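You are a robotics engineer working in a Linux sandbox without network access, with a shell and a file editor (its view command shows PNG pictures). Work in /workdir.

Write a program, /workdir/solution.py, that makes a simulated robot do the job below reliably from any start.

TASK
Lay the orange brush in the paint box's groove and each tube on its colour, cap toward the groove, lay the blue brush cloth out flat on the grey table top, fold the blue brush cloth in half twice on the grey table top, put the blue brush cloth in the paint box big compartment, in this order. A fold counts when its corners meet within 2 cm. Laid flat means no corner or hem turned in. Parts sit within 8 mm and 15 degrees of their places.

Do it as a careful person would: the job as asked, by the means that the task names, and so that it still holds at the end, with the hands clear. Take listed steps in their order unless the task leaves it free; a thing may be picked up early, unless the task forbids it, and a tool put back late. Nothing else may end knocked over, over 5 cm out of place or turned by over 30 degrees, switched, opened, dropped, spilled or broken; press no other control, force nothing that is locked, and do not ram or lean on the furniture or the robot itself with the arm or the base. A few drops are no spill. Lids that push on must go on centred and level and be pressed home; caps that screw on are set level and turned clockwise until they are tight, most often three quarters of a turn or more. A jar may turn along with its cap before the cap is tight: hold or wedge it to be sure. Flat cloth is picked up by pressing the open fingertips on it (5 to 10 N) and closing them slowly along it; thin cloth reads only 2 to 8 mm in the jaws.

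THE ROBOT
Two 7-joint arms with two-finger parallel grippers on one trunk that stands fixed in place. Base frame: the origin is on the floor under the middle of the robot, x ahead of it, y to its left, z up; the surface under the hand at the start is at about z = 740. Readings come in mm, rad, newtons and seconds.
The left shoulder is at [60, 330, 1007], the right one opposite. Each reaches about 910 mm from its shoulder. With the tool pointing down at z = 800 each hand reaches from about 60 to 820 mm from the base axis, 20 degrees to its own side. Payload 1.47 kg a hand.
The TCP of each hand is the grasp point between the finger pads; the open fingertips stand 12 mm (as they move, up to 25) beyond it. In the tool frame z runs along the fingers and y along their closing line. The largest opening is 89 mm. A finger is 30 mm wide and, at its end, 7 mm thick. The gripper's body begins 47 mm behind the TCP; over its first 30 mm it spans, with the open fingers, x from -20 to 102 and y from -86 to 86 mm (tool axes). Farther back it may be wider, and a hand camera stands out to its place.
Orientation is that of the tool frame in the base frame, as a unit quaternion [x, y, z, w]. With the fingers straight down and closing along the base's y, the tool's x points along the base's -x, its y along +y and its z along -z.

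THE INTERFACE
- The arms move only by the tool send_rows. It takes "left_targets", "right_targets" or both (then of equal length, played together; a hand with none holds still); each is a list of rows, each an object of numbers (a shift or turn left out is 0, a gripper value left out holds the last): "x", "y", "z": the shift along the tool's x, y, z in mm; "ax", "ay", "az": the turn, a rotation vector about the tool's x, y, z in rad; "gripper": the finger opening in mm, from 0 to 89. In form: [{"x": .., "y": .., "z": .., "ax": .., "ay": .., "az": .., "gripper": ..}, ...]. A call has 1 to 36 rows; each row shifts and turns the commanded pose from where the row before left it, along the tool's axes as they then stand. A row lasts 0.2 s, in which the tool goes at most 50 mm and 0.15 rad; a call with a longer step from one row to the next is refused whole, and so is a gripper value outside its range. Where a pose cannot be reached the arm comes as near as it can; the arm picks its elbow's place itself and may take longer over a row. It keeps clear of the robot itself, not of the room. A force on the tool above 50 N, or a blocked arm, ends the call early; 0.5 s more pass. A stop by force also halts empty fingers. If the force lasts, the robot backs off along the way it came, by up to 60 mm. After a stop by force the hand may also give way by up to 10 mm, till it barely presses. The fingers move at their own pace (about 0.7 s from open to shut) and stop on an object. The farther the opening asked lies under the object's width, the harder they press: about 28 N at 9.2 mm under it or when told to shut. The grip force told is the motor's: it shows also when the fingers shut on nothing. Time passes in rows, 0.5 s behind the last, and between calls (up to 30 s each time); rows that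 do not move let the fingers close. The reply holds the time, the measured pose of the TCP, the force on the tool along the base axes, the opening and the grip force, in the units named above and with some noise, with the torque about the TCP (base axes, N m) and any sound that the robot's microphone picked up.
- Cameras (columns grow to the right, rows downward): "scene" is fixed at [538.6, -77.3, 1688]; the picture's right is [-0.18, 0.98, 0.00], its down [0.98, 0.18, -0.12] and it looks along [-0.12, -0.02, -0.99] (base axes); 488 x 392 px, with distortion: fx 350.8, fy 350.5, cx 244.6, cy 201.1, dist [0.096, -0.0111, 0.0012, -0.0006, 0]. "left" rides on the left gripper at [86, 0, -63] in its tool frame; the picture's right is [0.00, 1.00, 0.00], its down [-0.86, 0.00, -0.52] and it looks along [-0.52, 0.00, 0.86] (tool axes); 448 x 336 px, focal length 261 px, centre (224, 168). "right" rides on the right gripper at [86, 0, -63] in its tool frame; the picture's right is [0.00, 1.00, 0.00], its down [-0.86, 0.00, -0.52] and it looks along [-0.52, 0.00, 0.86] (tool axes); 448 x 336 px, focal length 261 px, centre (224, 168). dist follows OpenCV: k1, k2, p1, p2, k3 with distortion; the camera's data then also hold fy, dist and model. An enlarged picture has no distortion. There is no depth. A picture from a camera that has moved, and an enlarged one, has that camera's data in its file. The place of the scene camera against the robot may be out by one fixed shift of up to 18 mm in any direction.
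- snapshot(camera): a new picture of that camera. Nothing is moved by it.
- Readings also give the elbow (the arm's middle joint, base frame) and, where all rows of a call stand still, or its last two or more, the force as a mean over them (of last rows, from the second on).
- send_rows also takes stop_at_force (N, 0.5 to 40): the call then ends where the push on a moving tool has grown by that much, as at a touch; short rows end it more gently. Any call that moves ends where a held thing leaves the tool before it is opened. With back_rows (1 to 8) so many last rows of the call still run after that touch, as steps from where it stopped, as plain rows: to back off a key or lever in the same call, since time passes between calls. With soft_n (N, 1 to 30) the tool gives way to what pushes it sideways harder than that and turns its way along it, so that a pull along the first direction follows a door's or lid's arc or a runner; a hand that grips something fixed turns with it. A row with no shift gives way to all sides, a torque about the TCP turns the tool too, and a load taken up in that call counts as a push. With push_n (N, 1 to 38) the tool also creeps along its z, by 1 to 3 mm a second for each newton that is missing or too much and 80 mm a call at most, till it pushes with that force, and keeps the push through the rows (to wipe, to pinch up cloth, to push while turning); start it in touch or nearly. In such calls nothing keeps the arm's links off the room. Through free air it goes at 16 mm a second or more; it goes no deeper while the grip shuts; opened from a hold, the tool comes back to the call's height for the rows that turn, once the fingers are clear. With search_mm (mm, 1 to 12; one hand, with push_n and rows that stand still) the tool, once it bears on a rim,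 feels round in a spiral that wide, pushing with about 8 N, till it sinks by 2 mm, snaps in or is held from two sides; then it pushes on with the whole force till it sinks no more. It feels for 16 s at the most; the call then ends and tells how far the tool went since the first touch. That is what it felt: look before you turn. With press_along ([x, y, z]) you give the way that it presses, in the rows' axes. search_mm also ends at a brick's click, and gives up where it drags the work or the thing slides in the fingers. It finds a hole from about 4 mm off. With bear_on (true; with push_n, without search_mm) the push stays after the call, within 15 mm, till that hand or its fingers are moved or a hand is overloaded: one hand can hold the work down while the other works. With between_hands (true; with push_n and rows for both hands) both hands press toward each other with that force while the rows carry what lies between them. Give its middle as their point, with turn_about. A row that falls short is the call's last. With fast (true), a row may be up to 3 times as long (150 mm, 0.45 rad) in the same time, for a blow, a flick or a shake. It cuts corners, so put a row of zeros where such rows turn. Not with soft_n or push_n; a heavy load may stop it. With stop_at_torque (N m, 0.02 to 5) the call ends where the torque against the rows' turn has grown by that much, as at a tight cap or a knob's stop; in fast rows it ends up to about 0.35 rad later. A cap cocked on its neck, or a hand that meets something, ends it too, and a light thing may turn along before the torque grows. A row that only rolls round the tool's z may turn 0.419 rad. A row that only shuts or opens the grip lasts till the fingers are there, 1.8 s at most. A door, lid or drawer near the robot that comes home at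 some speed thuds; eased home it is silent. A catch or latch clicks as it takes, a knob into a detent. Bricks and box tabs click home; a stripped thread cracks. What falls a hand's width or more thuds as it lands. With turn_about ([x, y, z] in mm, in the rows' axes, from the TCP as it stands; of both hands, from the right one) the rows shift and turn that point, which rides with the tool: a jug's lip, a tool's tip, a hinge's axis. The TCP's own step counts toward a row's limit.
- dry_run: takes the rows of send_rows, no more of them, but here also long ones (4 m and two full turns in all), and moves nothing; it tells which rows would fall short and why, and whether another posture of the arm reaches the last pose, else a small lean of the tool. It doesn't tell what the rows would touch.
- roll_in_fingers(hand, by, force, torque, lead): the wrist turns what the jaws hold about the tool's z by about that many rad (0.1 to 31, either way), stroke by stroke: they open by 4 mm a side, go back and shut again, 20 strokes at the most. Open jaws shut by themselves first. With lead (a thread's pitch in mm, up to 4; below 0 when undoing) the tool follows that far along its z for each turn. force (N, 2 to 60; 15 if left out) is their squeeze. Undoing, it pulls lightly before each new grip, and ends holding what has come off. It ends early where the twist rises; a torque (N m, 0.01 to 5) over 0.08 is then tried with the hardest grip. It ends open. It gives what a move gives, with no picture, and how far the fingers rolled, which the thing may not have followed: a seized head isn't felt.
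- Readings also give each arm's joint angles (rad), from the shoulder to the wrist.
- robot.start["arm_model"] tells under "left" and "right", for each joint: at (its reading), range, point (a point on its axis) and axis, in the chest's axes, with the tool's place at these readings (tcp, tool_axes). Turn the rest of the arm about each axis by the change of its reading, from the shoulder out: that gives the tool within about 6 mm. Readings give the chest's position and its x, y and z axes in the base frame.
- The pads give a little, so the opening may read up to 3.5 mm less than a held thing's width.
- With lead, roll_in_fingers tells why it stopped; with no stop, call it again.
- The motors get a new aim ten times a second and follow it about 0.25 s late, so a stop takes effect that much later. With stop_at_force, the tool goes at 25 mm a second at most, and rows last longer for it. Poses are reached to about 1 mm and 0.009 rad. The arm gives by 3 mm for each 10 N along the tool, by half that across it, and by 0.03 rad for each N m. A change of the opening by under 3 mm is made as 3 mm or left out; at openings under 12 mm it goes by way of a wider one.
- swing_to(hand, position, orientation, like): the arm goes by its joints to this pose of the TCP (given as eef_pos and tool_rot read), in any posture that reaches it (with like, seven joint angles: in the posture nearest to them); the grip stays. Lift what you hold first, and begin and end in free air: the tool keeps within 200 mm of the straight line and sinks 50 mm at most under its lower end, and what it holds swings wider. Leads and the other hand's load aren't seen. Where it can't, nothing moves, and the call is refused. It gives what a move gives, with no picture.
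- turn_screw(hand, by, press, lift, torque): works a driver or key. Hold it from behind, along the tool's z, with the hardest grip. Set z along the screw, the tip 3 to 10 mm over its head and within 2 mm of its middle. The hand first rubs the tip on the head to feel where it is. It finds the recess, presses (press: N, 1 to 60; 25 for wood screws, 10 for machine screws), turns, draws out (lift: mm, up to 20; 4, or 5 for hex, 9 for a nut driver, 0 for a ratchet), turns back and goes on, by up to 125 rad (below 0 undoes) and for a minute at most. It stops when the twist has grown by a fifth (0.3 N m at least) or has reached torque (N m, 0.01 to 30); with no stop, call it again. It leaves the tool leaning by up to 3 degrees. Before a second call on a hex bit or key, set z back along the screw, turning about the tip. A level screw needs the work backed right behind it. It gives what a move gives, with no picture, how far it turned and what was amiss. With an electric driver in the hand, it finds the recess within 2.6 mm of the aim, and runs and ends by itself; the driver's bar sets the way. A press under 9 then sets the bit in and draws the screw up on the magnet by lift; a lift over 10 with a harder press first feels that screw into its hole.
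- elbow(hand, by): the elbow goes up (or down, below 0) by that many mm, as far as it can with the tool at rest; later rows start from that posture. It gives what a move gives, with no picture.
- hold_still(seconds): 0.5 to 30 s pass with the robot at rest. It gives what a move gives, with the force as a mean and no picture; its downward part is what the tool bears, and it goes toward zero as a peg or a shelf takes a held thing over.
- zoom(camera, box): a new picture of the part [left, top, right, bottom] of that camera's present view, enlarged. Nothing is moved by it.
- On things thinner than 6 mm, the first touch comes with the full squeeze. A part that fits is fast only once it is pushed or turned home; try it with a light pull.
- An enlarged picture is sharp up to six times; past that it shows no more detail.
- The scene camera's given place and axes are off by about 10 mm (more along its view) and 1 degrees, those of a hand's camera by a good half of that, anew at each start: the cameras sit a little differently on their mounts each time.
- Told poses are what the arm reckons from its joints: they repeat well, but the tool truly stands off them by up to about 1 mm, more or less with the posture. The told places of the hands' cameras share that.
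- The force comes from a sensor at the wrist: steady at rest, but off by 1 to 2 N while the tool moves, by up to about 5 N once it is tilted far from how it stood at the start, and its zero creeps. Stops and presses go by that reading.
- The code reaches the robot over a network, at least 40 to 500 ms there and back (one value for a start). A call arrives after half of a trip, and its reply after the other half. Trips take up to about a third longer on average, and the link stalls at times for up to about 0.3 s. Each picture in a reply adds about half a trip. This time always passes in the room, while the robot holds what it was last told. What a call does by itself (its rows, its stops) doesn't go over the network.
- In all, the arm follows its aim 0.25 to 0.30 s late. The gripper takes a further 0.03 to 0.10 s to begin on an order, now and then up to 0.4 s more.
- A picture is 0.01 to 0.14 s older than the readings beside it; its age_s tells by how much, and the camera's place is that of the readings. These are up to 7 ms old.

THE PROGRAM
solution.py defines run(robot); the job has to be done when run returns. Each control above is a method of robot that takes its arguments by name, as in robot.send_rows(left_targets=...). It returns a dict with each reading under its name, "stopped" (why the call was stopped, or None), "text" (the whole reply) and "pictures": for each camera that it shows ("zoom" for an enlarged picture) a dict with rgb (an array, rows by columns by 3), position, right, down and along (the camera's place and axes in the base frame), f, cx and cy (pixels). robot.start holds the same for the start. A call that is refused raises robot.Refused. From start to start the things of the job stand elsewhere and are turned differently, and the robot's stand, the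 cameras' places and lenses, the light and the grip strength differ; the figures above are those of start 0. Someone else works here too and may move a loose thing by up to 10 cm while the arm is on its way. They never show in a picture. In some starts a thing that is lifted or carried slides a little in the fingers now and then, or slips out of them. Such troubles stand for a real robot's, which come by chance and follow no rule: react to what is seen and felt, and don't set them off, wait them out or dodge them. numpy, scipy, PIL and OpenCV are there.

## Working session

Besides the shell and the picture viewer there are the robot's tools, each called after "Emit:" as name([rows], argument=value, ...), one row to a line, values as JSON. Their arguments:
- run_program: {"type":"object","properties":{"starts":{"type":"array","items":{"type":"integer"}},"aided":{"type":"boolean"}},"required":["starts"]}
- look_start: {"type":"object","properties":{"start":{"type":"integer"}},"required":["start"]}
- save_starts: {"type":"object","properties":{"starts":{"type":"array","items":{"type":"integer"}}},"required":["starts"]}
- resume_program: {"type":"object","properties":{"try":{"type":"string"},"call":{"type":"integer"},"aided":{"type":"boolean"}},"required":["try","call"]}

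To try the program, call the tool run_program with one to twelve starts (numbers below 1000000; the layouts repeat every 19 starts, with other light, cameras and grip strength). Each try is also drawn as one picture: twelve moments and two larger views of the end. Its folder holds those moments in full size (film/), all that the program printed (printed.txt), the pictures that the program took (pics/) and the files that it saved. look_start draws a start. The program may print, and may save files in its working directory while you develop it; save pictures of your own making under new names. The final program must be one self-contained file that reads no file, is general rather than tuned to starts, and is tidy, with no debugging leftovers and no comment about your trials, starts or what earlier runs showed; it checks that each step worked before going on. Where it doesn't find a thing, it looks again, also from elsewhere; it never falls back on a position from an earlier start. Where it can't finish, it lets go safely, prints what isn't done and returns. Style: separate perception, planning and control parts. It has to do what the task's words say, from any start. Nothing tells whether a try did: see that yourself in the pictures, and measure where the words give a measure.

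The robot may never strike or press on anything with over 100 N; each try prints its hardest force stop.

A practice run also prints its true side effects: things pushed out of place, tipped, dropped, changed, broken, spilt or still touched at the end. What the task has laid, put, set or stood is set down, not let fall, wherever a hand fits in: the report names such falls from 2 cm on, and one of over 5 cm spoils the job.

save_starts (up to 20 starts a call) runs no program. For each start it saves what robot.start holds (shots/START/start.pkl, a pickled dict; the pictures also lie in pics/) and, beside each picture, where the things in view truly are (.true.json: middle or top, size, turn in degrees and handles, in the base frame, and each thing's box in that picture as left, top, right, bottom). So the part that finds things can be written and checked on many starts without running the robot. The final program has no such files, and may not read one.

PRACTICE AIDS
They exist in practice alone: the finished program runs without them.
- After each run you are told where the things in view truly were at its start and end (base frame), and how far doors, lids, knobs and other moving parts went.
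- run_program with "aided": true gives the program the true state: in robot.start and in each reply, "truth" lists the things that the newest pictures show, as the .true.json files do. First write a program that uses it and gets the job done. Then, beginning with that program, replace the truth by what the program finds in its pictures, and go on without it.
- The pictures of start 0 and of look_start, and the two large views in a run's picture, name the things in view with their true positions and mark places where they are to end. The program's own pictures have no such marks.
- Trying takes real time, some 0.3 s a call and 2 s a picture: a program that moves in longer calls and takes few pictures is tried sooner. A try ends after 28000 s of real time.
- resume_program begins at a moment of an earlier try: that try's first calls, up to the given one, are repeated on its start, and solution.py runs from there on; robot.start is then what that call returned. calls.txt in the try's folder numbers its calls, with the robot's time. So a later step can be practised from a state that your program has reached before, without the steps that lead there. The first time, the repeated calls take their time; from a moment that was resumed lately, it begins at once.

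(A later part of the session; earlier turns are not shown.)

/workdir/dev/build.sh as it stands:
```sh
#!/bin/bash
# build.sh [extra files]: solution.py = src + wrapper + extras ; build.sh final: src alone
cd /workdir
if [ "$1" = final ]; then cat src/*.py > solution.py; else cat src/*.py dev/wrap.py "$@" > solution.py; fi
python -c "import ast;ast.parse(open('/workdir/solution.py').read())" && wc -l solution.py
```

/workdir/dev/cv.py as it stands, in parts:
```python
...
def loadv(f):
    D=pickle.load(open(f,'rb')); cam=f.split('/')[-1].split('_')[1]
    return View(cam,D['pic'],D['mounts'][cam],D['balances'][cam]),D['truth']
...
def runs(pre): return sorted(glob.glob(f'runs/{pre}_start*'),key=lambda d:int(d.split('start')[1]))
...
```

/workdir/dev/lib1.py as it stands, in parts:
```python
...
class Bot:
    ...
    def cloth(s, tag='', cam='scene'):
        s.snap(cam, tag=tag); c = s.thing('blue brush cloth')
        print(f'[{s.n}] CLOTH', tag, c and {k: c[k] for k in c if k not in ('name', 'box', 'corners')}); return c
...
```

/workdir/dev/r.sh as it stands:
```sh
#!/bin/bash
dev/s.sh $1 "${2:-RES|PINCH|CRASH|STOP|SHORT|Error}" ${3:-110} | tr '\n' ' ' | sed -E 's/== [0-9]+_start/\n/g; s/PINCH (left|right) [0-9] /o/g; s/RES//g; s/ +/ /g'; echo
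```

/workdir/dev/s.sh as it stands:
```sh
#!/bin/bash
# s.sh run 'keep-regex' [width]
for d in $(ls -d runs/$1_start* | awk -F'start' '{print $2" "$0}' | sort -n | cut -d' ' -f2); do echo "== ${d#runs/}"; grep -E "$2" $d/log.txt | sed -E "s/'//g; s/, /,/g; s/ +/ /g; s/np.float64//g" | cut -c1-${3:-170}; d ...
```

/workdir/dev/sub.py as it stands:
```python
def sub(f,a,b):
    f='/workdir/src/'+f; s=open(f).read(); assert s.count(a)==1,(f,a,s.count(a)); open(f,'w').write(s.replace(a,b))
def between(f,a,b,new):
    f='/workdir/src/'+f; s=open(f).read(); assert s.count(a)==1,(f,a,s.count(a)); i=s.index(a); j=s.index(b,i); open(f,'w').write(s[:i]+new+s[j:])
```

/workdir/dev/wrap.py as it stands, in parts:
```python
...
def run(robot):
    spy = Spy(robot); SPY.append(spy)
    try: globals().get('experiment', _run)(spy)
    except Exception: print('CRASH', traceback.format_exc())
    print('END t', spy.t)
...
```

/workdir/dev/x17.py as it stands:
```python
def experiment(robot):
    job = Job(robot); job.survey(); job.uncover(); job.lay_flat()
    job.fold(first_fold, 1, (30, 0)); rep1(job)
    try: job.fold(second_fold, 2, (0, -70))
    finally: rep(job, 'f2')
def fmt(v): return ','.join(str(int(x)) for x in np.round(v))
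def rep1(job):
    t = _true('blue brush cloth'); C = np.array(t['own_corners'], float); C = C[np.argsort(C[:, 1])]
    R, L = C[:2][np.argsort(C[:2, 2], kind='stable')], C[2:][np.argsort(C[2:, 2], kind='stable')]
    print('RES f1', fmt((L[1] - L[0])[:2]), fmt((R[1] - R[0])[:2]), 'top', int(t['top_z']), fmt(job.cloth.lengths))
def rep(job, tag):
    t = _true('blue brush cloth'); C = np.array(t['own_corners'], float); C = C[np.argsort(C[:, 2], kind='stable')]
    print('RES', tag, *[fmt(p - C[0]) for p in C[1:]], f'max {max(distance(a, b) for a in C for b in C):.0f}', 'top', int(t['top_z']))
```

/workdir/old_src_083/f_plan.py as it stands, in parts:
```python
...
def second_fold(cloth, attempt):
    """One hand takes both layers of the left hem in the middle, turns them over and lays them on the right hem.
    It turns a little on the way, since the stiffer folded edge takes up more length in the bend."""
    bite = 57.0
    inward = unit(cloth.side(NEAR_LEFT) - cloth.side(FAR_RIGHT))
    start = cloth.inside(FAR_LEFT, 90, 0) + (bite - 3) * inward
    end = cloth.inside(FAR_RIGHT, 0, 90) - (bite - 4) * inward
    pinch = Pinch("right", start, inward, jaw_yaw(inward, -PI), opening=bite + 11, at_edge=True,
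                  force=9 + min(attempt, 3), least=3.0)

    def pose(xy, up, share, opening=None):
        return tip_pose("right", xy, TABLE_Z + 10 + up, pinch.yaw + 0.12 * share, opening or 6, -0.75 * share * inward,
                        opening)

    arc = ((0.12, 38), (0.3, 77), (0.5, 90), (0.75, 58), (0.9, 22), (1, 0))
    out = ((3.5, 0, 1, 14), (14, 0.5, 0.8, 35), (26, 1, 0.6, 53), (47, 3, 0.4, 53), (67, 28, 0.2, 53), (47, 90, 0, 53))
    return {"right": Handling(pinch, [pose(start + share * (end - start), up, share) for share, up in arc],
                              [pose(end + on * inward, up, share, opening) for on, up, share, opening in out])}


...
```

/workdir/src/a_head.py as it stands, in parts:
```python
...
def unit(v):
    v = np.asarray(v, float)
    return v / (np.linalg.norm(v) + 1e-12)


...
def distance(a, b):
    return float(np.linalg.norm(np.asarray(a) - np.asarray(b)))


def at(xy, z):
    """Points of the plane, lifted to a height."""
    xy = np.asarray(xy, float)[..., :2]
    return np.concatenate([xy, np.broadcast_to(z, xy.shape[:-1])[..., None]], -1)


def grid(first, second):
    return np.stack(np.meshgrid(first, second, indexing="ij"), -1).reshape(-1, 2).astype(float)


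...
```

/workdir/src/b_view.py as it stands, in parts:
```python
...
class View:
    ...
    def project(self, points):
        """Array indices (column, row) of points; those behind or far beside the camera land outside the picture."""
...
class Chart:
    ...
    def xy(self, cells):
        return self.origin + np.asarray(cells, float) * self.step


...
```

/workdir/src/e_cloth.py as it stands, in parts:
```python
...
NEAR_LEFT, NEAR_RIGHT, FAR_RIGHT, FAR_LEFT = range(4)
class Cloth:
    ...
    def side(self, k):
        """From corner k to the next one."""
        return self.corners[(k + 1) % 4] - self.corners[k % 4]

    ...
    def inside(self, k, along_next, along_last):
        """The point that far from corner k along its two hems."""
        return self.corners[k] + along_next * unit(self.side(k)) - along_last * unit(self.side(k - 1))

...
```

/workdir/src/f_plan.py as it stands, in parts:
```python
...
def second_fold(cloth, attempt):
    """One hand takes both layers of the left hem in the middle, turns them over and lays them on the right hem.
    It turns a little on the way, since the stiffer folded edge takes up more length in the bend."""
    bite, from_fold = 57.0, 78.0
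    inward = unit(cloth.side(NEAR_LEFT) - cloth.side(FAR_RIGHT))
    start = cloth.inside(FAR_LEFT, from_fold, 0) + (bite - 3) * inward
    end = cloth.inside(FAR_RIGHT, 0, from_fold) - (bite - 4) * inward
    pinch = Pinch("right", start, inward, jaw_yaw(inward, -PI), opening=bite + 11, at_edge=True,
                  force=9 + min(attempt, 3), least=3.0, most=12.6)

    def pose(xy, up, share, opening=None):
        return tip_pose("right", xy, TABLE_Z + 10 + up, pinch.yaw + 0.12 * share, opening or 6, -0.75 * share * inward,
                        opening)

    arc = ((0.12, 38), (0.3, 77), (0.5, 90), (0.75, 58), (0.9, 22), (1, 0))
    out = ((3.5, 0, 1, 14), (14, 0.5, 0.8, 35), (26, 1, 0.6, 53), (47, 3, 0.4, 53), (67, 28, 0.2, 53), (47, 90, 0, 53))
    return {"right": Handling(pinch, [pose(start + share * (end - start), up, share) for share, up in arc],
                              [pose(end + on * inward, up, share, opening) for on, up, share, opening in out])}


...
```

View /workdir/v/a.png

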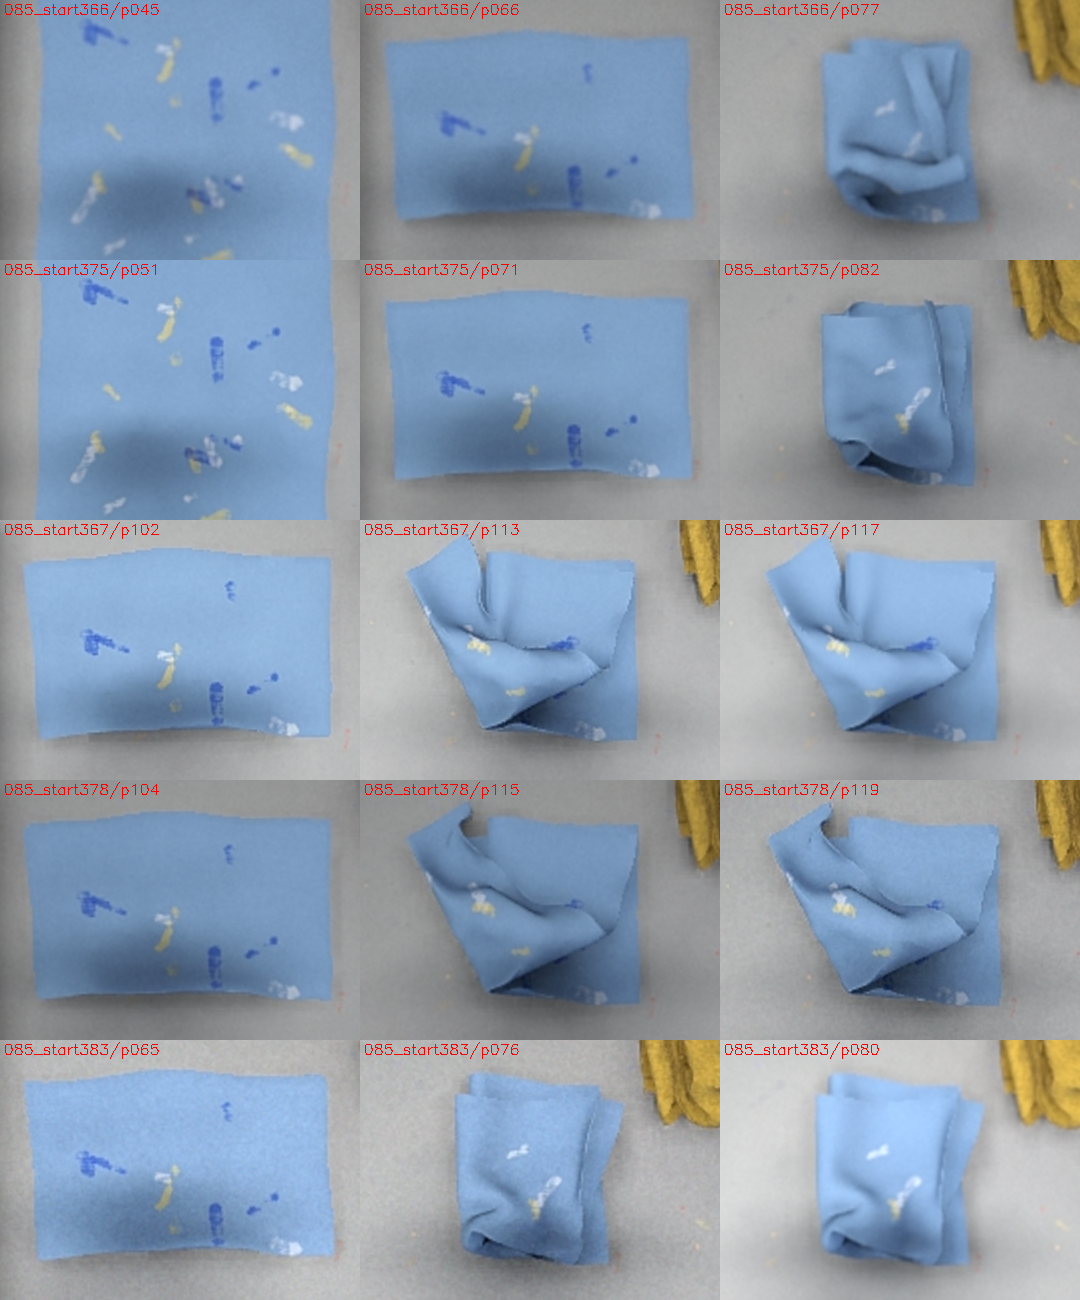

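```bash
cd /workdir && python - <<'E'
exec(open('/workdir/dev/sub.py').read())
sub('f_plan.py','''most=12.6)''','''most=10.5)''')
sub('f_plan.py','''    bite, from_fold = 57.0, 78.0
    inward = unit(cloth.side(NEAR_LEFT) - cloth.side(FAR_RIGHT))
    start = cloth.inside(FAR_LEFT, from_fold, 0) + (bite - 3) * inward
    end = cloth.inside(FAR_RIGHT, 0, from_fold) - (bite - 4) * inward''','''    bite = 57.0
    inward = unit(cloth.side(NEAR_LEFT) - cloth.side(FAR_RIGHT))
    start = cloth.inside(FAR_LEFT, 90, 0) + (bite - 3) * inward
    end = cloth.inside(FAR_RIGHT, 0, 90) - (bite - 4) * inward''')
E
dev/build.sh dev/x17.py
```

```text
1790 solution.py
```

Emit:
run_program(starts=[373,375,361,367,371,378,366,383], aided=true)

```text
start 373: the program ran to its end; ended at 258 s after 114 calls; force stops 0; side effects: none; picture: runs/086_start373/film.png
truly, at the start (base frame, mm): white small tube middle [548.0, 246.0, 754.0], turned -90.0 degrees; yellow small tube middle [444.0, 114.0, 754.0], turned 90.0 degrees; red small tube middle [548.0, 115.0, 754.0], turned 90.0 degrees; green small tube middle [444.0, 246.0, 754.0], turned -90.0 degrees; blue small tube middle [496.0, 114.0, 754.0], turned 90.0 degrees; black small tube middle [496.0, 246.0, 754.0], turned -90.0 degrees; blue brush cloth middle [730.0, 127.0, 746.0], its own corners [[560.0, 292.0, 754.0], [538.0, 4.0, 741.0], [897.0, -32.0, 741.0], [912.0, 270.0, 741.0]], 100% lying open; grey table top top [573.0, -270.0, 740.0], turned 90.0 degrees; paint box big compartment top [512.0, 180.0, 746.0], turned -90.0 degrees; paint box middle [438.0, 180.0, 753.0], turned -90.0 degrees; canvas key middle [389.0, 419.0, 759.0], turned -180.0 degrees; canvas key middle [441.0, 419.0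, 759.0], turned -180.0 degrees; canvas key middle [337.0, 419.0, 759.0], turned -180.0 degrees; canvas key middle [493.0, 419.0, 759.0], turned -180.0 degrees; key rest middle [415.0, 455.0, 748.0], turned -90.0 degrees; canvas key middle [389.0, 499.0, 759.0], turned -180.0 degrees
truly, at the end (base frame, mm): white small tube middle [548.0, 246.0, 754.0], turned -90.0 degrees; yellow small tube middle [444.0, 114.0, 754.0], turned 90.0 degrees; red small tube middle [548.0, 115.0, 754.0], turned 90.0 degrees; green small tube middle [444.0, 246.0, 754.0], turned -90.0 degrees; blue small tube middle [496.0, 114.0, 754.0], turned 90.0 degrees; black small tube middle [496.0, 246.0, 754.0], turned -90.0 degrees; orange brush middle [589.0, 181.0, 752.0], turned -90.0 degrees; blue brush cloth middle [495.0, -230.0, 747.0], its own corners [[579.0, -297.0, 746.0], [578.0, -294.0, 741.0], [578.0, -300.0, 743.0], [580.0, -309.0, 744.0]], 27% lying open; grey table top top [573.0, -270.0, 740.0], turned 90.0 degrees; paint box big compartment top [512.0, 180.0, 746.0], turned -90.0 degrees; canvas key middle [337.0, 499.0, 759.0], turned -180.0 degrees; canvas key middle [389.0, 499.0, 759.0], turned -180.0 degrees; canvas key middle [441.0, 499.0, 759.0], turned -180.0 degrees; canvas key middle [337.0, 419.0, 759.0], turned -180.0 degrees; canvas key middle [389.0, 419.0, 759.0], turned -180.0 degrees; key rest middle [415.0, 455.0, 748.0], turned -90.0 degrees

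start 375: the program ran to its end; ended at 188 s after 79 calls; force stops 0; side effects: none; picture: runs/086_start375/film.png
truly, at the start (base frame, mm): white small tube middle [548.0, 246.0, 754.0], turned -90.0 degrees; yellow small tube middle [444.0, 114.0, 754.0], turned 90.0 degrees; red small tube middle [548.0, 115.0, 754.0], turned 90.0 degrees; green small tube middle [444.0, 246.0, 754.0], turned -90.0 degrees; blue small tube middle [496.0, 114.0, 754.0], turned 90.0 degrees; black small tube middle [496.0, 246.0, 754.0], turned -90.0 degrees; blue brush cloth middle [734.0, 163.0, 746.0], its own corners [[571.0, 338.0, 769.0], [539.0, 44.0, 770.0], [892.0, -7.0, 741.0], [924.0, 294.0, 741.0]], 100% lying open; grey table top top [573.0, -270.0, 740.0], turned 90.0 degrees; paint box big compartment top [512.0, 180.0, 746.0], turned -90.0 degrees; canvas key middle [441.0, 419.0, 759.0], turned -180.0 degrees; canvas key middle [493.0, 419.0, 759.0], turned -180.0 degrees; canvas key middle [389.0, 419.0, 759.0], turned -180.0 degrees; paint box middle [438.0, 180.0, 753.0], turned -90.0 degrees; key rest middle [415.0, 455.0, 748.0], turned -90.0 degrees; canvas key middle [441.0, 499.0, 759.0], turned -180.0 degrees; canvas key middle [493.0, 499.0, 759.0], turned -180.0 degrees
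truly, at the end (base frame, mm): white small tube middle [548.0, 246.0, 754.0], turned -90.0 degrees; yellow small tube middle [444.0, 114.0, 754.0], turned 90.0 degrees; red small tube middle [548.0, 115.0, 754.0], turned 90.0 degrees; green small tube middle [444.0, 246.0, 754.0], turned -90.0 degrees; blue small tube middle [496.0, 114.0, 754.0], turned 90.0 degrees; black small tube middle [496.0, 246.0, 754.0], turned -90.0 degrees; orange brush middle [589.0, 181.0, 752.0], turned -90.0 degrees; blue brush cloth middle [488.0, -228.0, 746.0], its own corners [[575.0, -293.0, 747.0], [571.0, -297.0, 741.0], [574.0, -299.0, 743.0], [572.0, -299.0, 744.0]], 27% lying open; grey table top top [573.0, -270.0, 740.0], turned 90.0 degrees; paint box big compartment top [512.0, 180.0, 746.0], turned -90.0 degrees; canvas key middle [337.0, 499.0, 759.0], turned -180.0 degrees; canvas key middle [389.0, 499.0, 759.0], turned -180.0 degrees; canvas key middle [441.0, 499.0, 759.0], turned -180.0 degrees; canvas key middle [337.0, 419.0, 759.0], turned -180.0 degrees; canvas key middle [389.0, 419.0, 759.0], turned -180.0 degrees; key rest middle [415.0, 455.0, 748.0], turned -90.0 degrees

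start 361: the program ran to its end; ended at 177 s after 75 calls; force stops 0; side effects: none; picture: runs/086_start361/film.png
truly, at the start (base frame, mm): white small tube middle [548.0, 146.0, 754.0], turned -90.0 degrees; yellow small tube middle [444.0, 14.0, 754.0], turned 90.0 degrees; red small tube middle [548.0, 15.0, 754.0], turned 90.0 degrees; green small tube middle [444.0, 146.0, 754.0], turned -90.0 degrees; blue small tube middle [496.0, 14.0, 754.0], turned 90.0 degrees; black small tube middle [496.0, 146.0, 754.0], turned -90.0 degrees; blue brush cloth middle [714.0, 22.0, 747.0], its own corners [[559.0, 201.0, 751.0], [513.0, -79.0, 741.0], [867.0, -151.0, 741.0], [907.0, 149.0, 741.0]], 100% lying open; grey table top top [573.0, -370.0, 740.0], turned 90.0 degrees; paint box big compartment top [512.0, 80.0, 746.0], turned -90.0 degrees; paint box middle [438.0, 80.0, 753.0], turned -90.0 degrees; canvas key middle [441.0, 319.0, 759.0], turned -180.0 degrees; canvas key middle [389.0, 319.0, 759.0], turned -180.0 degrees; canvas key middle [493.0, 319.0, 759.0], turned -180.0 degrees; canvas key middle [337.0, 319.0, 759.0], turned -180.0 degrees; key rest middle [415.0, 355.0, 748.0], turned -90.0 degrees; canvas key middle [441.0, 399.0, 759.0], turned -180.0 degrees
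truly, at the end (base frame, mm): white small tube middle [548.0, 146.0, 754.0], turned -90.0 degrees; yellow small tube middle [444.0, 14.0, 754.0], turned 90.0 degrees; red small tube middle [548.0, 15.0, 754.0], turned 90.0 degrees; green small tube middle [444.0, 146.0, 754.0], turned -90.0 degrees; blue small tube middle [496.0, 14.0, 754.0], turned 90.0 degrees; black small tube middle [496.0, 146.0, 754.0], turned -90.0 degrees; orange brush middle [589.0, 81.0, 752.0], turned -90.0 degrees; blue brush cloth middle [485.0, -333.0, 746.0], its own corners [[567.0, -401.0, 746.0], [565.0, -407.0, 741.0], [569.0, -410.0, 743.0], [563.0, -408.0, 744.0]], 27% lying open; grey table top top [573.0, -370.0, 740.0], turned 90.0 degrees; paint box big compartment top [512.0, 80.0, 746.0], turned -90.0 degrees; long stretcher bar middle [275.0, 660.0, 757.0], turned 90.0 degrees; canvas key middle [337.0, 399.0, 759.0], turned -180.0 degrees; canvas key middle [389.0, 399.0, 759.0], turned -180.0 degrees; canvas key middle [441.0, 399.0, 759.0], turned -180.0 degrees; canvas key middle [493.0, 399.0, 759.0], turned -180.0 degrees; key rest middle [415.0, 355.0, 748.0], turned -90.0 degrees

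start 367: the program ran to its end; ended at 268 s after 117 calls; force stops 0; side effects: none; picture: runs/086_start367/film.png
truly, at the start (base frame, mm): white small tube middle [548.0, 246.0, 754.0], turned -90.0 degrees; yellow small tube middle [444.0, 114.0, 754.0], turned 90.0 degrees; red small tube middle [548.0, 115.0, 754.0], turned 90.0 degrees; green small tube middle [444.0, 246.0, 754.0], turned -90.0 degrees; blue small tube middle [496.0, 114.0, 754.0], turned 90.0 degrees; black small tube middle [496.0, 246.0, 754.0], turned -90.0 degrees; blue brush cloth middle [738.0, 120.0, 745.0], its own corners [[575.0, 291.0, 748.0], [542.0, 3.0, 741.0], [900.0, -44.0, 741.0], [925.0, 257.0, 741.0]], 100% lying open; grey table top top [573.0, -270.0, 740.0], turned 90.0 degrees; paint box big compartment top [512.0, 180.0, 746.0], turned -90.0 degrees; canvas key middle [441.0, 419.0, 759.0], turned -180.0 degrees; canvas key middle [493.0, 419.0, 759.0], turned -180.0 degrees; canvas key middle [389.0, 419.0, 759.0], turned -180.0 degrees; canvas key middle [337.0, 419.0, 759.0], turned -180.0 degrees; key rest middle [415.0, 455.0, 748.0], turned -90.0 degrees; canvas key middle [441.0, 499.0, 759.0], turned -180.0 degrees; canvas key middle [493.0, 499.0, 759.0], turned -180.0 degrees
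truly, at the end (base frame, mm): white small tube middle [548.0, 246.0, 754.0], turned -90.0 degrees; yellow small tube middle [444.0, 114.0, 754.0], turned 90.0 degrees; red small tube middle [548.0, 115.0, 754.0], turned 90.0 degrees; green small tube middle [444.0, 246.0, 754.0], turned -90.0 degrees; blue small tube middle [496.0, 114.0, 754.0], turned 90.0 degrees; black small tube middle [496.0, 246.0, 754.0], turned -90.0 degrees; orange brush middle [589.0, 181.0, 752.0], turned -90.0 degrees; blue brush cloth middle [494.0, -227.0, 746.0], its own corners [[578.0, -294.0, 750.0], [577.0, -297.0, 741.0], [581.0, -300.0, 743.0], [575.0, -301.0, 744.0]], 27% lying open; grey table top top [573.0, -270.0, 740.0], turned 90.0 degrees; paint box big compartment top [512.0, 180.0, 746.0], turned -90.0 degrees; canvas key middle [337.0, 499.0, 759.0], turned -180.0 degrees; canvas key middle [389.0, 499.0, 759.0], turned -180.0 degrees; canvas key middle [441.0, 499.0, 759.0], turned -180.0 degrees; canvas key middle [337.0, 419.0, 759.0], turned -180.0 degrees; canvas key middle [389.0, 419.0, 759.0], turned -180.0 degrees; key rest middle [415.0, 455.0, 748.0], turned -90.0 degrees

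start 371: the program ran to its end; ended at 203 s after 84 calls; force stops 0; side effects: none; picture: runs/086_start371/film.png
truly, at the start (base frame, mm): white small tube middle [548.0, 246.0, 754.0], turned -90.0 degrees; yellow small tube middle [444.0, 114.0, 754.0], turned 90.0 degrees; red small tube middle [548.0, 114.0, 754.0], turned 90.0 degrees; green small tube middle [444.0, 246.0, 754.0], turned -90.0 degrees; blue small tube middle [496.0, 114.0, 754.0], turned 90.0 degrees; black small tube middle [496.0, 246.0, 754.0], turned -90.0 degrees; orange brush middle [589.0, 180.0, 752.0], turned -90.0 degrees; blue brush cloth middle [764.0, 137.0, 744.0], its own corners [[617.0, 311.0, 760.0], [573.0, 24.0, 748.0], [930.0, -21.0, 741.0], [923.0, 273.0, 741.0]], 94% lying open; grey table top top [573.0, -270.0, 740.0], turned 90.0 degrees; paint box big compartment top [512.0, 180.0, 746.0], turned -90.0 degrees; paint box middle [438.0, 180.0, 753.0], turned -90.0 degrees; canvas key middle [389.0, 419.0, 759.0], turned -180.0 degrees; canvas key middle [337.0, 419.0, 759.0], turned -180.0 degrees; canvas key middle [441.0, 419.0, 759.0], turned -180.0 degrees; canvas key middle [493.0, 419.0, 759.0], turned -180.0 degrees; key rest middle [415.0, 455.0, 748.0], turned -90.0 degrees
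truly, at the end (base frame, mm): white small tube middle [548.0, 246.0, 754.0], turned -90.0 degrees; yellow small tube middle [444.0, 114.0, 754.0], turned 90.0 degrees; red small tube middle [548.0, 114.0, 754.0], turned 90.0 degrees; green small tube middle [444.0, 246.0, 754.0], turned -90.0 degrees; blue small tube middle [496.0, 114.0, 754.0], turned 90.0 degrees; black small tube middle [496.0, 246.0, 754.0], turned -90.0 degrees; orange brush middle [589.0, 180.0, 752.0], turned -90.0 degrees; blue brush cloth middle [486.0, -227.0, 746.0], its own corners [[575.0, -292.0, 747.0], [567.0, -300.0, 741.0], [570.0, -300.0, 743.0], [569.0, -298.0, 744.0]], 26% lying open; grey table top top [573.0, -270.0, 740.0], turned 90.0 degrees; paint box big compartment top [512.0, 180.0, 746.0], turned -90.0 degrees; canvas key middle [337.0, 499.0, 759.0], turned 180.0 degrees; canvas key middle [389.0, 499.0, 759.0], turned 180.0 degrees; canvas key middle [441.0, 499.0, 759.0], turned 180.0 degrees; canvas key middle [337.0, 419.0, 759.0], turned -180.0 degrees; canvas key middle [389.0, 419.0, 759.0], turned -180.0 degrees; key rest middle [415.0, 455.0, 748.0], turned -90.0 degrees

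start 378: the program ran to its end; ended at 286 s after 114 calls; force stops 0; side effects: none; picture: runs/086_start378/film.png
truly, at the start (base frame, mm): white small tube middle [548.0, 246.0, 754.0], turned -90.0 degrees; yellow small tube middle [444.0, 114.0, 754.0], turned 90.0 degrees; red small tube middle [548.0, 114.0, 754.0], turned 90.0 degrees; green small tube middle [444.0, 246.0, 754.0], turned -90.0 degrees; blue small tube middle [496.0, 114.0, 754.0], turned 90.0 degrees; black small tube middle [496.0, 246.0, 754.0], turned -90.0 degrees; blue brush cloth middle [733.0, 133.0, 746.0], its own corners [[574.0, 307.0, 747.0], [538.0, 23.0, 742.0], [893.0, -35.0, 741.0], [923.0, 266.0, 741.0]], 100% lying open; grey table top top [572.0, -270.0, 740.0], turned 90.0 degrees; paint box big compartment top [512.0, 180.0, 746.0], turned -90.0 degrees; paint box middle [438.0, 180.0, 753.0], turned -90.0 degrees; canvas key middle [441.0, 419.0, 759.0], turned -180.0 degrees; canvas key middle [389.0, 419.0, 759.0], turned -180.0 degrees; canvas key middle [493.0, 419.0, 759.0], turned -180.0 degrees; key rest middle [415.0, 455.0, 748.0], turned -90.0 degrees; canvas key middle [441.0, 499.0, 759.0], turned 180.0 degrees; canvas key middle [389.0, 499.0, 759.0], turned 180.0 degrees
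truly, at the end (base frame, mm): white small tube middle [548.0, 246.0, 754.0], turned -90.0 degrees; yellow small tube middle [444.0, 114.0, 754.0], turned 90.0 degrees; red small tube middle [548.0, 114.0, 754.0], turned 90.0 degrees; green small tube middle [444.0, 246.0, 754.0], turned -90.0 degrees; blue small tube middle [496.0, 114.0, 754.0], turned 90.0 degrees; black small tube middle [496.0, 246.0, 754.0], turned -90.0 degrees; orange brush middle [589.0, 180.0, 752.0], turned -90.0 degrees; blue brush cloth middle [494.0, -223.0, 747.0], its own corners [[573.0, -292.0, 750.0], [578.0, -291.0, 741.0], [580.0, -296.0, 743.0], [574.0, -298.0, 746.0]], 27% lying open; grey table top top [572.0, -270.0, 740.0], turned 90.0 degrees; paint box big compartment top [512.0, 180.0, 746.0], turned -90.0 degrees; canvas key middle [337.0, 499.0, 759.0], turned 180.0 degrees; canvas key middle [389.0, 499.0, 759.0], turned 180.0 degrees; canvas key middle [441.0, 499.0, 759.0], turned 180.0 degrees; canvas key middle [337.0, 419.0, 759.0], turned -180.0 degrees; canvas key middle [389.0, 419.0, 759.0], turned -180.0 degrees; key rest middle [415.0, 455.0, 748.0], turned -90.0 degrees

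start 366: the program ran to its end; ended at 181 s after 79 calls; force stops 0; side effects: none; picture: runs/086_start366/film.png
truly, at the start (base frame, mm): white small tube middle [548.0, 246.0, 754.0], turned -90.0 degrees; yellow small tube middle [444.0, 114.0, 754.0], turned 90.0 degrees; red small tube middle [548.0, 114.0, 754.0], turned 90.0 degrees; green small tube middle [444.0, 246.0, 754.0], turned -90.0 degrees; blue small tube middle [496.0, 114.0, 754.0], turned 90.0 degrees; black small tube middle [496.0, 246.0, 754.0], turned -90.0 degrees; orange brush middle [589.0, 180.0, 752.0], turned -90.0 degrees; blue brush cloth middle [746.0, 185.0, 745.0], its own corners [[542.0, 306.0, 762.0], [589.0, 16.0, 757.0], [943.0, 65.0, 741.0], [894.0, 364.0, 741.0]], 100% lying open; grey table top top [572.0, -270.0, 740.0], turned 90.0 degrees; paint box big compartment top [512.0, 180.0, 746.0], turned -90.0 degrees; canvas key middle [441.0, 419.0, 759.0], turned -180.0 degrees; canvas key middle [389.0, 419.0, 759.0], turned -180.0 degrees; canvas key middle [493.0, 419.0, 759.0], turned -180.0 degrees; paint box middle [438.0, 180.0, 753.0], turned -90.0 degrees; canvas key middle [337.0, 419.0, 759.0], turned -180.0 degrees; key rest middle [415.0, 455.0, 748.0], turned -90.0 degrees
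truly, at the end (base frame, mm): white small tube middle [548.0, 246.0, 754.0], turned -90.0 degrees; yellow small tube middle [444.0, 114.0, 754.0], turned 90.0 degrees; red small tube middle [548.0, 114.0, 754.0], turned 90.0 degrees; green small tube middle [444.0, 246.0, 754.0], turned -90.0 degrees; blue small tube middle [496.0, 114.0, 754.0], turned 90.0 degrees; black small tube middle [496.0, 246.0, 754.0], turned -90.0 degrees; orange brush middle [589.0, 180.0, 752.0], turned -90.0 degrees; blue brush cloth middle [488.0, -226.0, 746.0], its own corners [[572.0, -293.0, 749.0], [571.0, -295.0, 741.0], [574.0, -297.0, 743.0], [572.0, -300.0, 744.0]], 27% lying open; grey table top top [572.0, -270.0, 740.0], turned 90.0 degrees; paint box big compartment top [512.0, 180.0, 746.0], turned -90.0 degrees; canvas key middle [337.0, 499.0, 759.0], turned 180.0 degrees; canvas key middle [389.0, 499.0, 759.0], turned 180.0 degrees; canvas key middle [441.0, 499.0, 759.0], turned 180.0 degrees; canvas key middle [337.0, 419.0, 759.0], turned -180.0 degrees; canvas key middle [389.0, 419.0, 759.0], turned -180.0 degrees; key rest middle [415.0, 455.0, 748.0], turned -90.0 degrees

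start 383: the program ran to its end; ended at 189 s after 79 calls; force stops 0; side effects: none; picture: runs/086_start383/film.png
truly, at the start (base frame, mm): white small tube middle [548.0, 296.0, 754.0], turned -90.0 degrees; yellow small tube middle [444.0, 164.0, 754.0], turned 90.0 degrees; red small tube middle [548.0, 165.0, 754.0], turned 90.0 degrees; green small tube middle [444.0, 296.0, 754.0], turned -90.0 degrees; blue small tube middle [496.0, 164.0, 754.0], turned 90.0 degrees; black small tube middle [496.0, 296.0, 754.0], turned -90.0 degrees; orange brush middle [589.0, 231.0, 752.0], turned -90.0 degrees; blue brush cloth middle [763.0, 214.0, 745.0], its own corners [[576.0, 348.0, 747.0], [597.0, 60.0, 741.0], [928.0, 82.0, 741.0], [923.0, 381.0, 741.0]], 99% lying open; grey table top top [573.0, -220.0, 740.0], turned 90.0 degrees; paint box big compartment top [512.0, 230.0, 746.0], turned -90.0 degrees; canvas key middle [493.0, 469.0, 759.0], turned -180.0 degrees; canvas key middle [441.0, 469.0, 759.0], turned -180.0 degrees; canvas key middle [389.0, 469.0, 759.0], turned -180.0 degrees; canvas key middle [493.0, 549.0, 759.0], turned -180.0 degrees; key rest middle [415.0, 505.0, 748.0], turned -90.0 degrees; canvas key middle [441.0, 549.0, 759.0], turned -180.0 degrees
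truly, at the end (base frame, mm): white small tube middle [548.0, 296.0, 754.0], turned -90.0 degrees; yellow small tube middle [444.0, 164.0, 754.0], turned 90.0 degrees; red small tube middle [548.0, 165.0, 754.0], turned 90.0 degrees; green small tube middle [444.0, 296.0, 754.0], turned -90.0 degrees; blue small tube middle [496.0, 164.0, 754.0], turned 90.0 degrees; black small tube middle [496.0, 296.0, 754.0], turned -90.0 degrees; orange brush middle [589.0, 231.0, 752.0], turned -90.0 degrees; blue brush cloth middle [486.0, -178.0, 746.0], its own corners [[570.0, -245.0, 747.0], [571.0, -249.0, 741.0], [575.0, -249.0, 743.0], [565.0, -253.0, 744.0]], 27% lying open; grey table top top [573.0, -220.0, 740.0], turned 90.0 degrees; paint box big compartment top [512.0, 230.0, 746.0], turned -90.0 degrees; canvas key middle [389.0, 549.0, 759.0], turned -180.0 degrees; canvas key middle [337.0, 469.0, 759.0], turned -180.0 degrees; canvas key middle [389.0, 469.0, 759.0], turned -180.0 degrees; canvas key middle [441.0, 549.0, 759.0], turned -180.0 degrees; key rest middle [415.0, 505.0, 748.0], turned -90.0 degrees; canvas key middle [441.0, 469.0, 759.0], turned -180.0 degrees
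```

```bash
cd /workdir && dev/r.sh 086 'RES|PINCH|NOTE|CRASH|Stopped|STOP'
```

```text
361 o2.4 True o2.4 True f1 -3,-2 4,-2 top 758 306,187,307,178 o6.0 True f2 4,-3,2 -2,-1,3 2,6,5 max 10 top 777 
366 o2.3 True o2.3 True f1 2,-5 2,-3 top 758 305,185,310,179 o5.9 True f2 3,-2,2 1,-5,3 1,2,8 max 9 top 773 
367 o2.4 True o2.4 True NOTE lopsided left o2.4 True o2.4 True f1 -2,-4 3,-3 top 759 302,185,308,176 o6.0 True f2 4,-3,2 -2,-4,3 1,3,9 max 10 top 772 
371 NOTE not still there right o2.2 True o2.2 True f1 -3,-2 2,0 top 758 303,182,305,176 o6.3 True f2 3,0,2 2,2,3 8,8,6 max 13 top 772 
373 o2.4 True o2.4 True NOTE lopsided left o2.9 True o2.4 True f1 2,-7 0,-6 top 759 300,182,314,177 o3.6 True f2 0,-6,2 2,-15,3 1,-3,5 max 15 top 782 
375 NOTE not still there left o2.4 True o2.4 True f1 -3,-4 3,-2 top 759 305,184,309,178 o6.5 True f2 3,-2,2 1,-2,3 4,4,6 max 8 top 772 
378 o2.3 True o2.3 True NOTE lopsided left o2.9 True o2.9 True f1 2,-5 3,-5 top 758 302,184,311,176 o5.6 True f2 2,-5,2 -4,-7,5 -5,-1,9 max 11 top 780 
383 o2.3 True o2.3 True f1 -4,-2 3,0 top 759 303,183,306,177 o5.9 True f2 4,0,2 -6,-4,3 -1,4,6 max 11 top 775 
```

```bash
cd /workdir && cat dev/end.py; python dev/end.py 078; grep -h 'blue brush cloth' runs/078_start378/*.txt | head -3 | cut -c1-200
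```

```text
# end.py run: top views of the box at the end
import sys; pre=sys.argv[1]; sys.argv=['x']
exec(open('dev/cv.py').read().replace("__main__","no"))
import re
ims=[]
for d in runs(pre):
    fs=sorted(glob.glob(d+'/p*_left_see_*.pkl')); fs=[f for f in fs if 'see_box' in f]
    if not fs: continue
    v,T=loadv(fs[-1]); m=re.findall(r'LAYOUT \[ *([\d.]+) +([\d.]+)',open(d+'/log.txt').read())
    if not m: continue
    im,px=top(v,np.array(m[-1],float),195,150,1.0,z=755); cv2.putText(im,d.split('start')[1],(3,12),0,0.45,(255,0,255)); ims.append(im)
sheet(ims,5 if len(ims)<=10 else 6)Traceback (most recent call last):
  File "/workdir/dev/end.py", line 12, in <module>
    sheet(ims,5 if len(ims)<=10 else 6)
    ~~~~~^^^^^^^^^^^^^^^^^^^^^^^^^^^^^^
  File "<string>", line 13, in sheet
ValueError: min() iterable argument is empty
```

View /workdir/v/a.png

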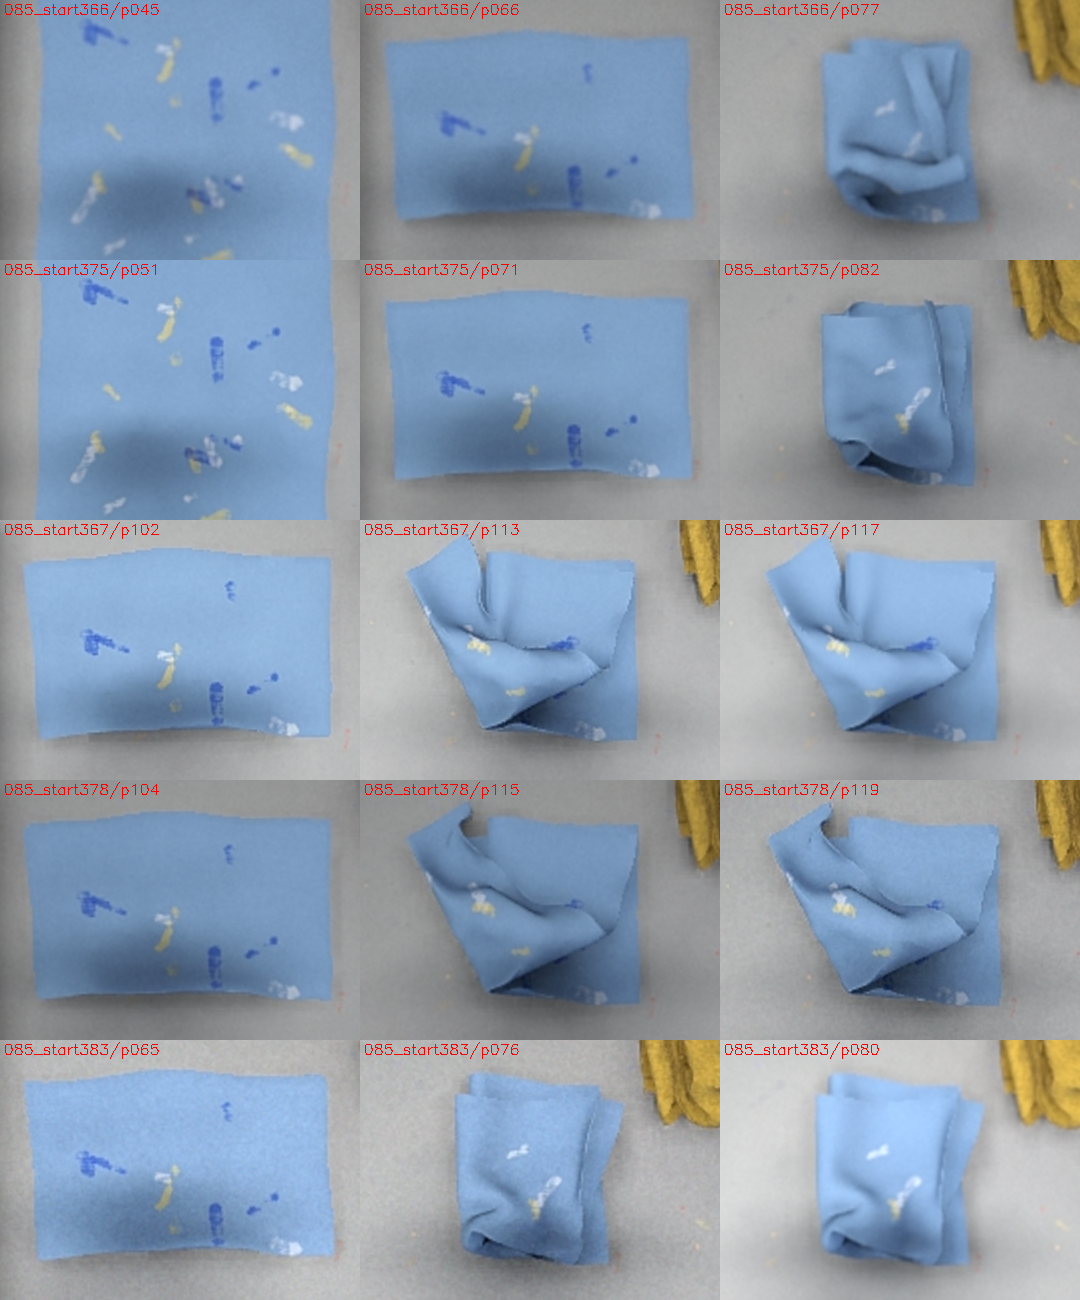

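```bash
cd /workdir && cat > dev/end.py <<'E'
# end.py run...: top views of the compartment at the end (last see_cloth picture)
import sys; PRE=sys.argv[1:]; sys.argv=['x']
exec(open('dev/cv.py').read().replace("__main__","no"))
import re
ims=[]
for pre in PRE:
  for d in runs(pre):
    fs=sorted(glob.glob(d+'/p*_left_see_cloth*.pkl'))
    m=re.findall(r'(?:LAYOUT|CAL) \[ *([\d.]+) +([\d.]+)',open(d+'/log.txt').read())
    if not fs or not m: continue
    v,T=loadv(fs[-1]); xy=np.array(m[-1],float)+(74,0)
    if distance(v.position[:2],xy)>60: continue
    P = at(grid(np.arange(xy[0] + 125, xy[0] - 125, -1.25), np.arange(xy[1] + 145, xy[1] - 145, -1.25)), 755).reshape(200, 232, 3); uv = v.project(P).astype(np.float32)
    im=np.clip(cv2.remap(v.rgb, uv[..., 0], uv[..., 1], cv2.INTER_CUBIC), 0, 255).astype(np.uint8)[..., ::-1].copy()
    ims.append(cv2.putText(im,d.split('start')[1],(3,12),0,0.45,(255,0,255)))
n=5; ims+=[0*ims[0]]*(-len(ims)%n)
cv2.imwrite('v/a.png',np.vstack([np.hstack(ims[i:i+n]) for i in range(0,len(ims),n)]))
E
python dev/end.py 078 066; ls runs/078_start378/*.pkl | tail -4; tail -5 runs/078_start378/log.txt | cut -c1-200
```

```text
runs/078_start378/p202_left_see_box.pkl
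runs/078_start378/p204_left_close.pkl
runs/078_start378/p215_left_see_box.pkl
runs/078_start378/p218_left_see_cloth.pkl
CAL [436.6 179.5] 0.12 0Traceback (most recent call last):
  File "/workdir/dev/end.py", line 13, in <module>
    P = at(grid(np.arange(xy[0] + 125, xy[0] - 125, -1.25), np.arange(xy[1] + 145, xy[1] - 145, -1.25)), 755).reshape(200, 232, 3); uv = v.project(P).astype(np.float32)
ValueError: cannot reshape array of size 139896 into shape (200,232,3)
```

View /workdir/v/a.png

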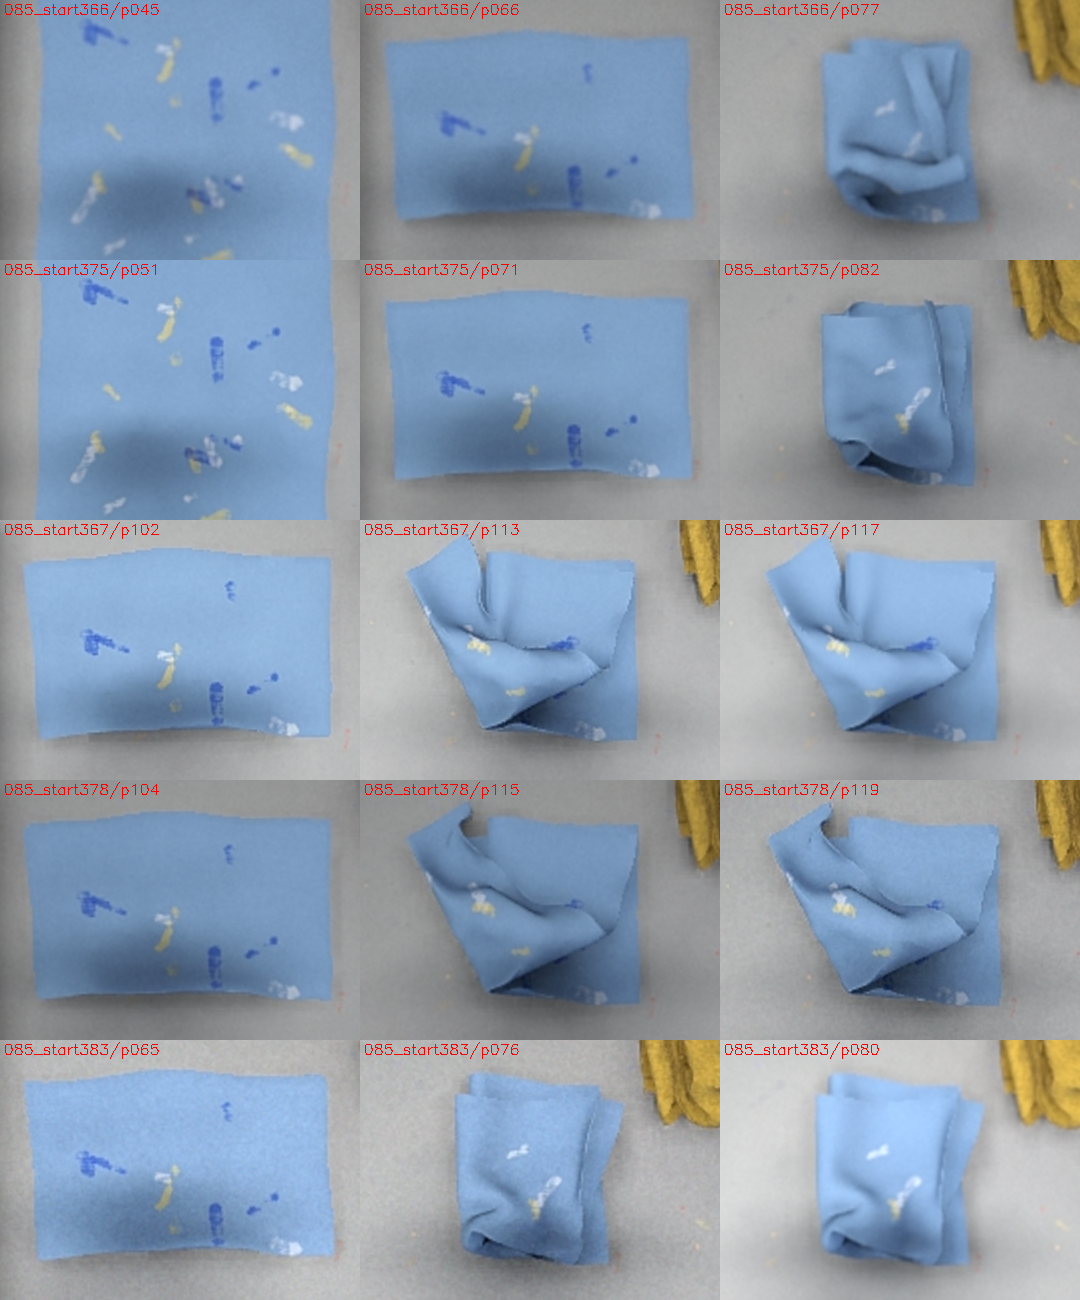

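```bash
cd /workdir && sed -i 's/np.arange(xy\[0\] + 125, xy\[0\] - 125, -1.25), np.arange(xy\[1\] + 145, xy\[1\] - 145, -1.25)/xy[0] + np.linspace(125, -125, 200), xy[1] + np.linspace(145, -145, 232)/' dev/end.py && python dev/end.py 078 066 && echo ok
```

```text
ok
```

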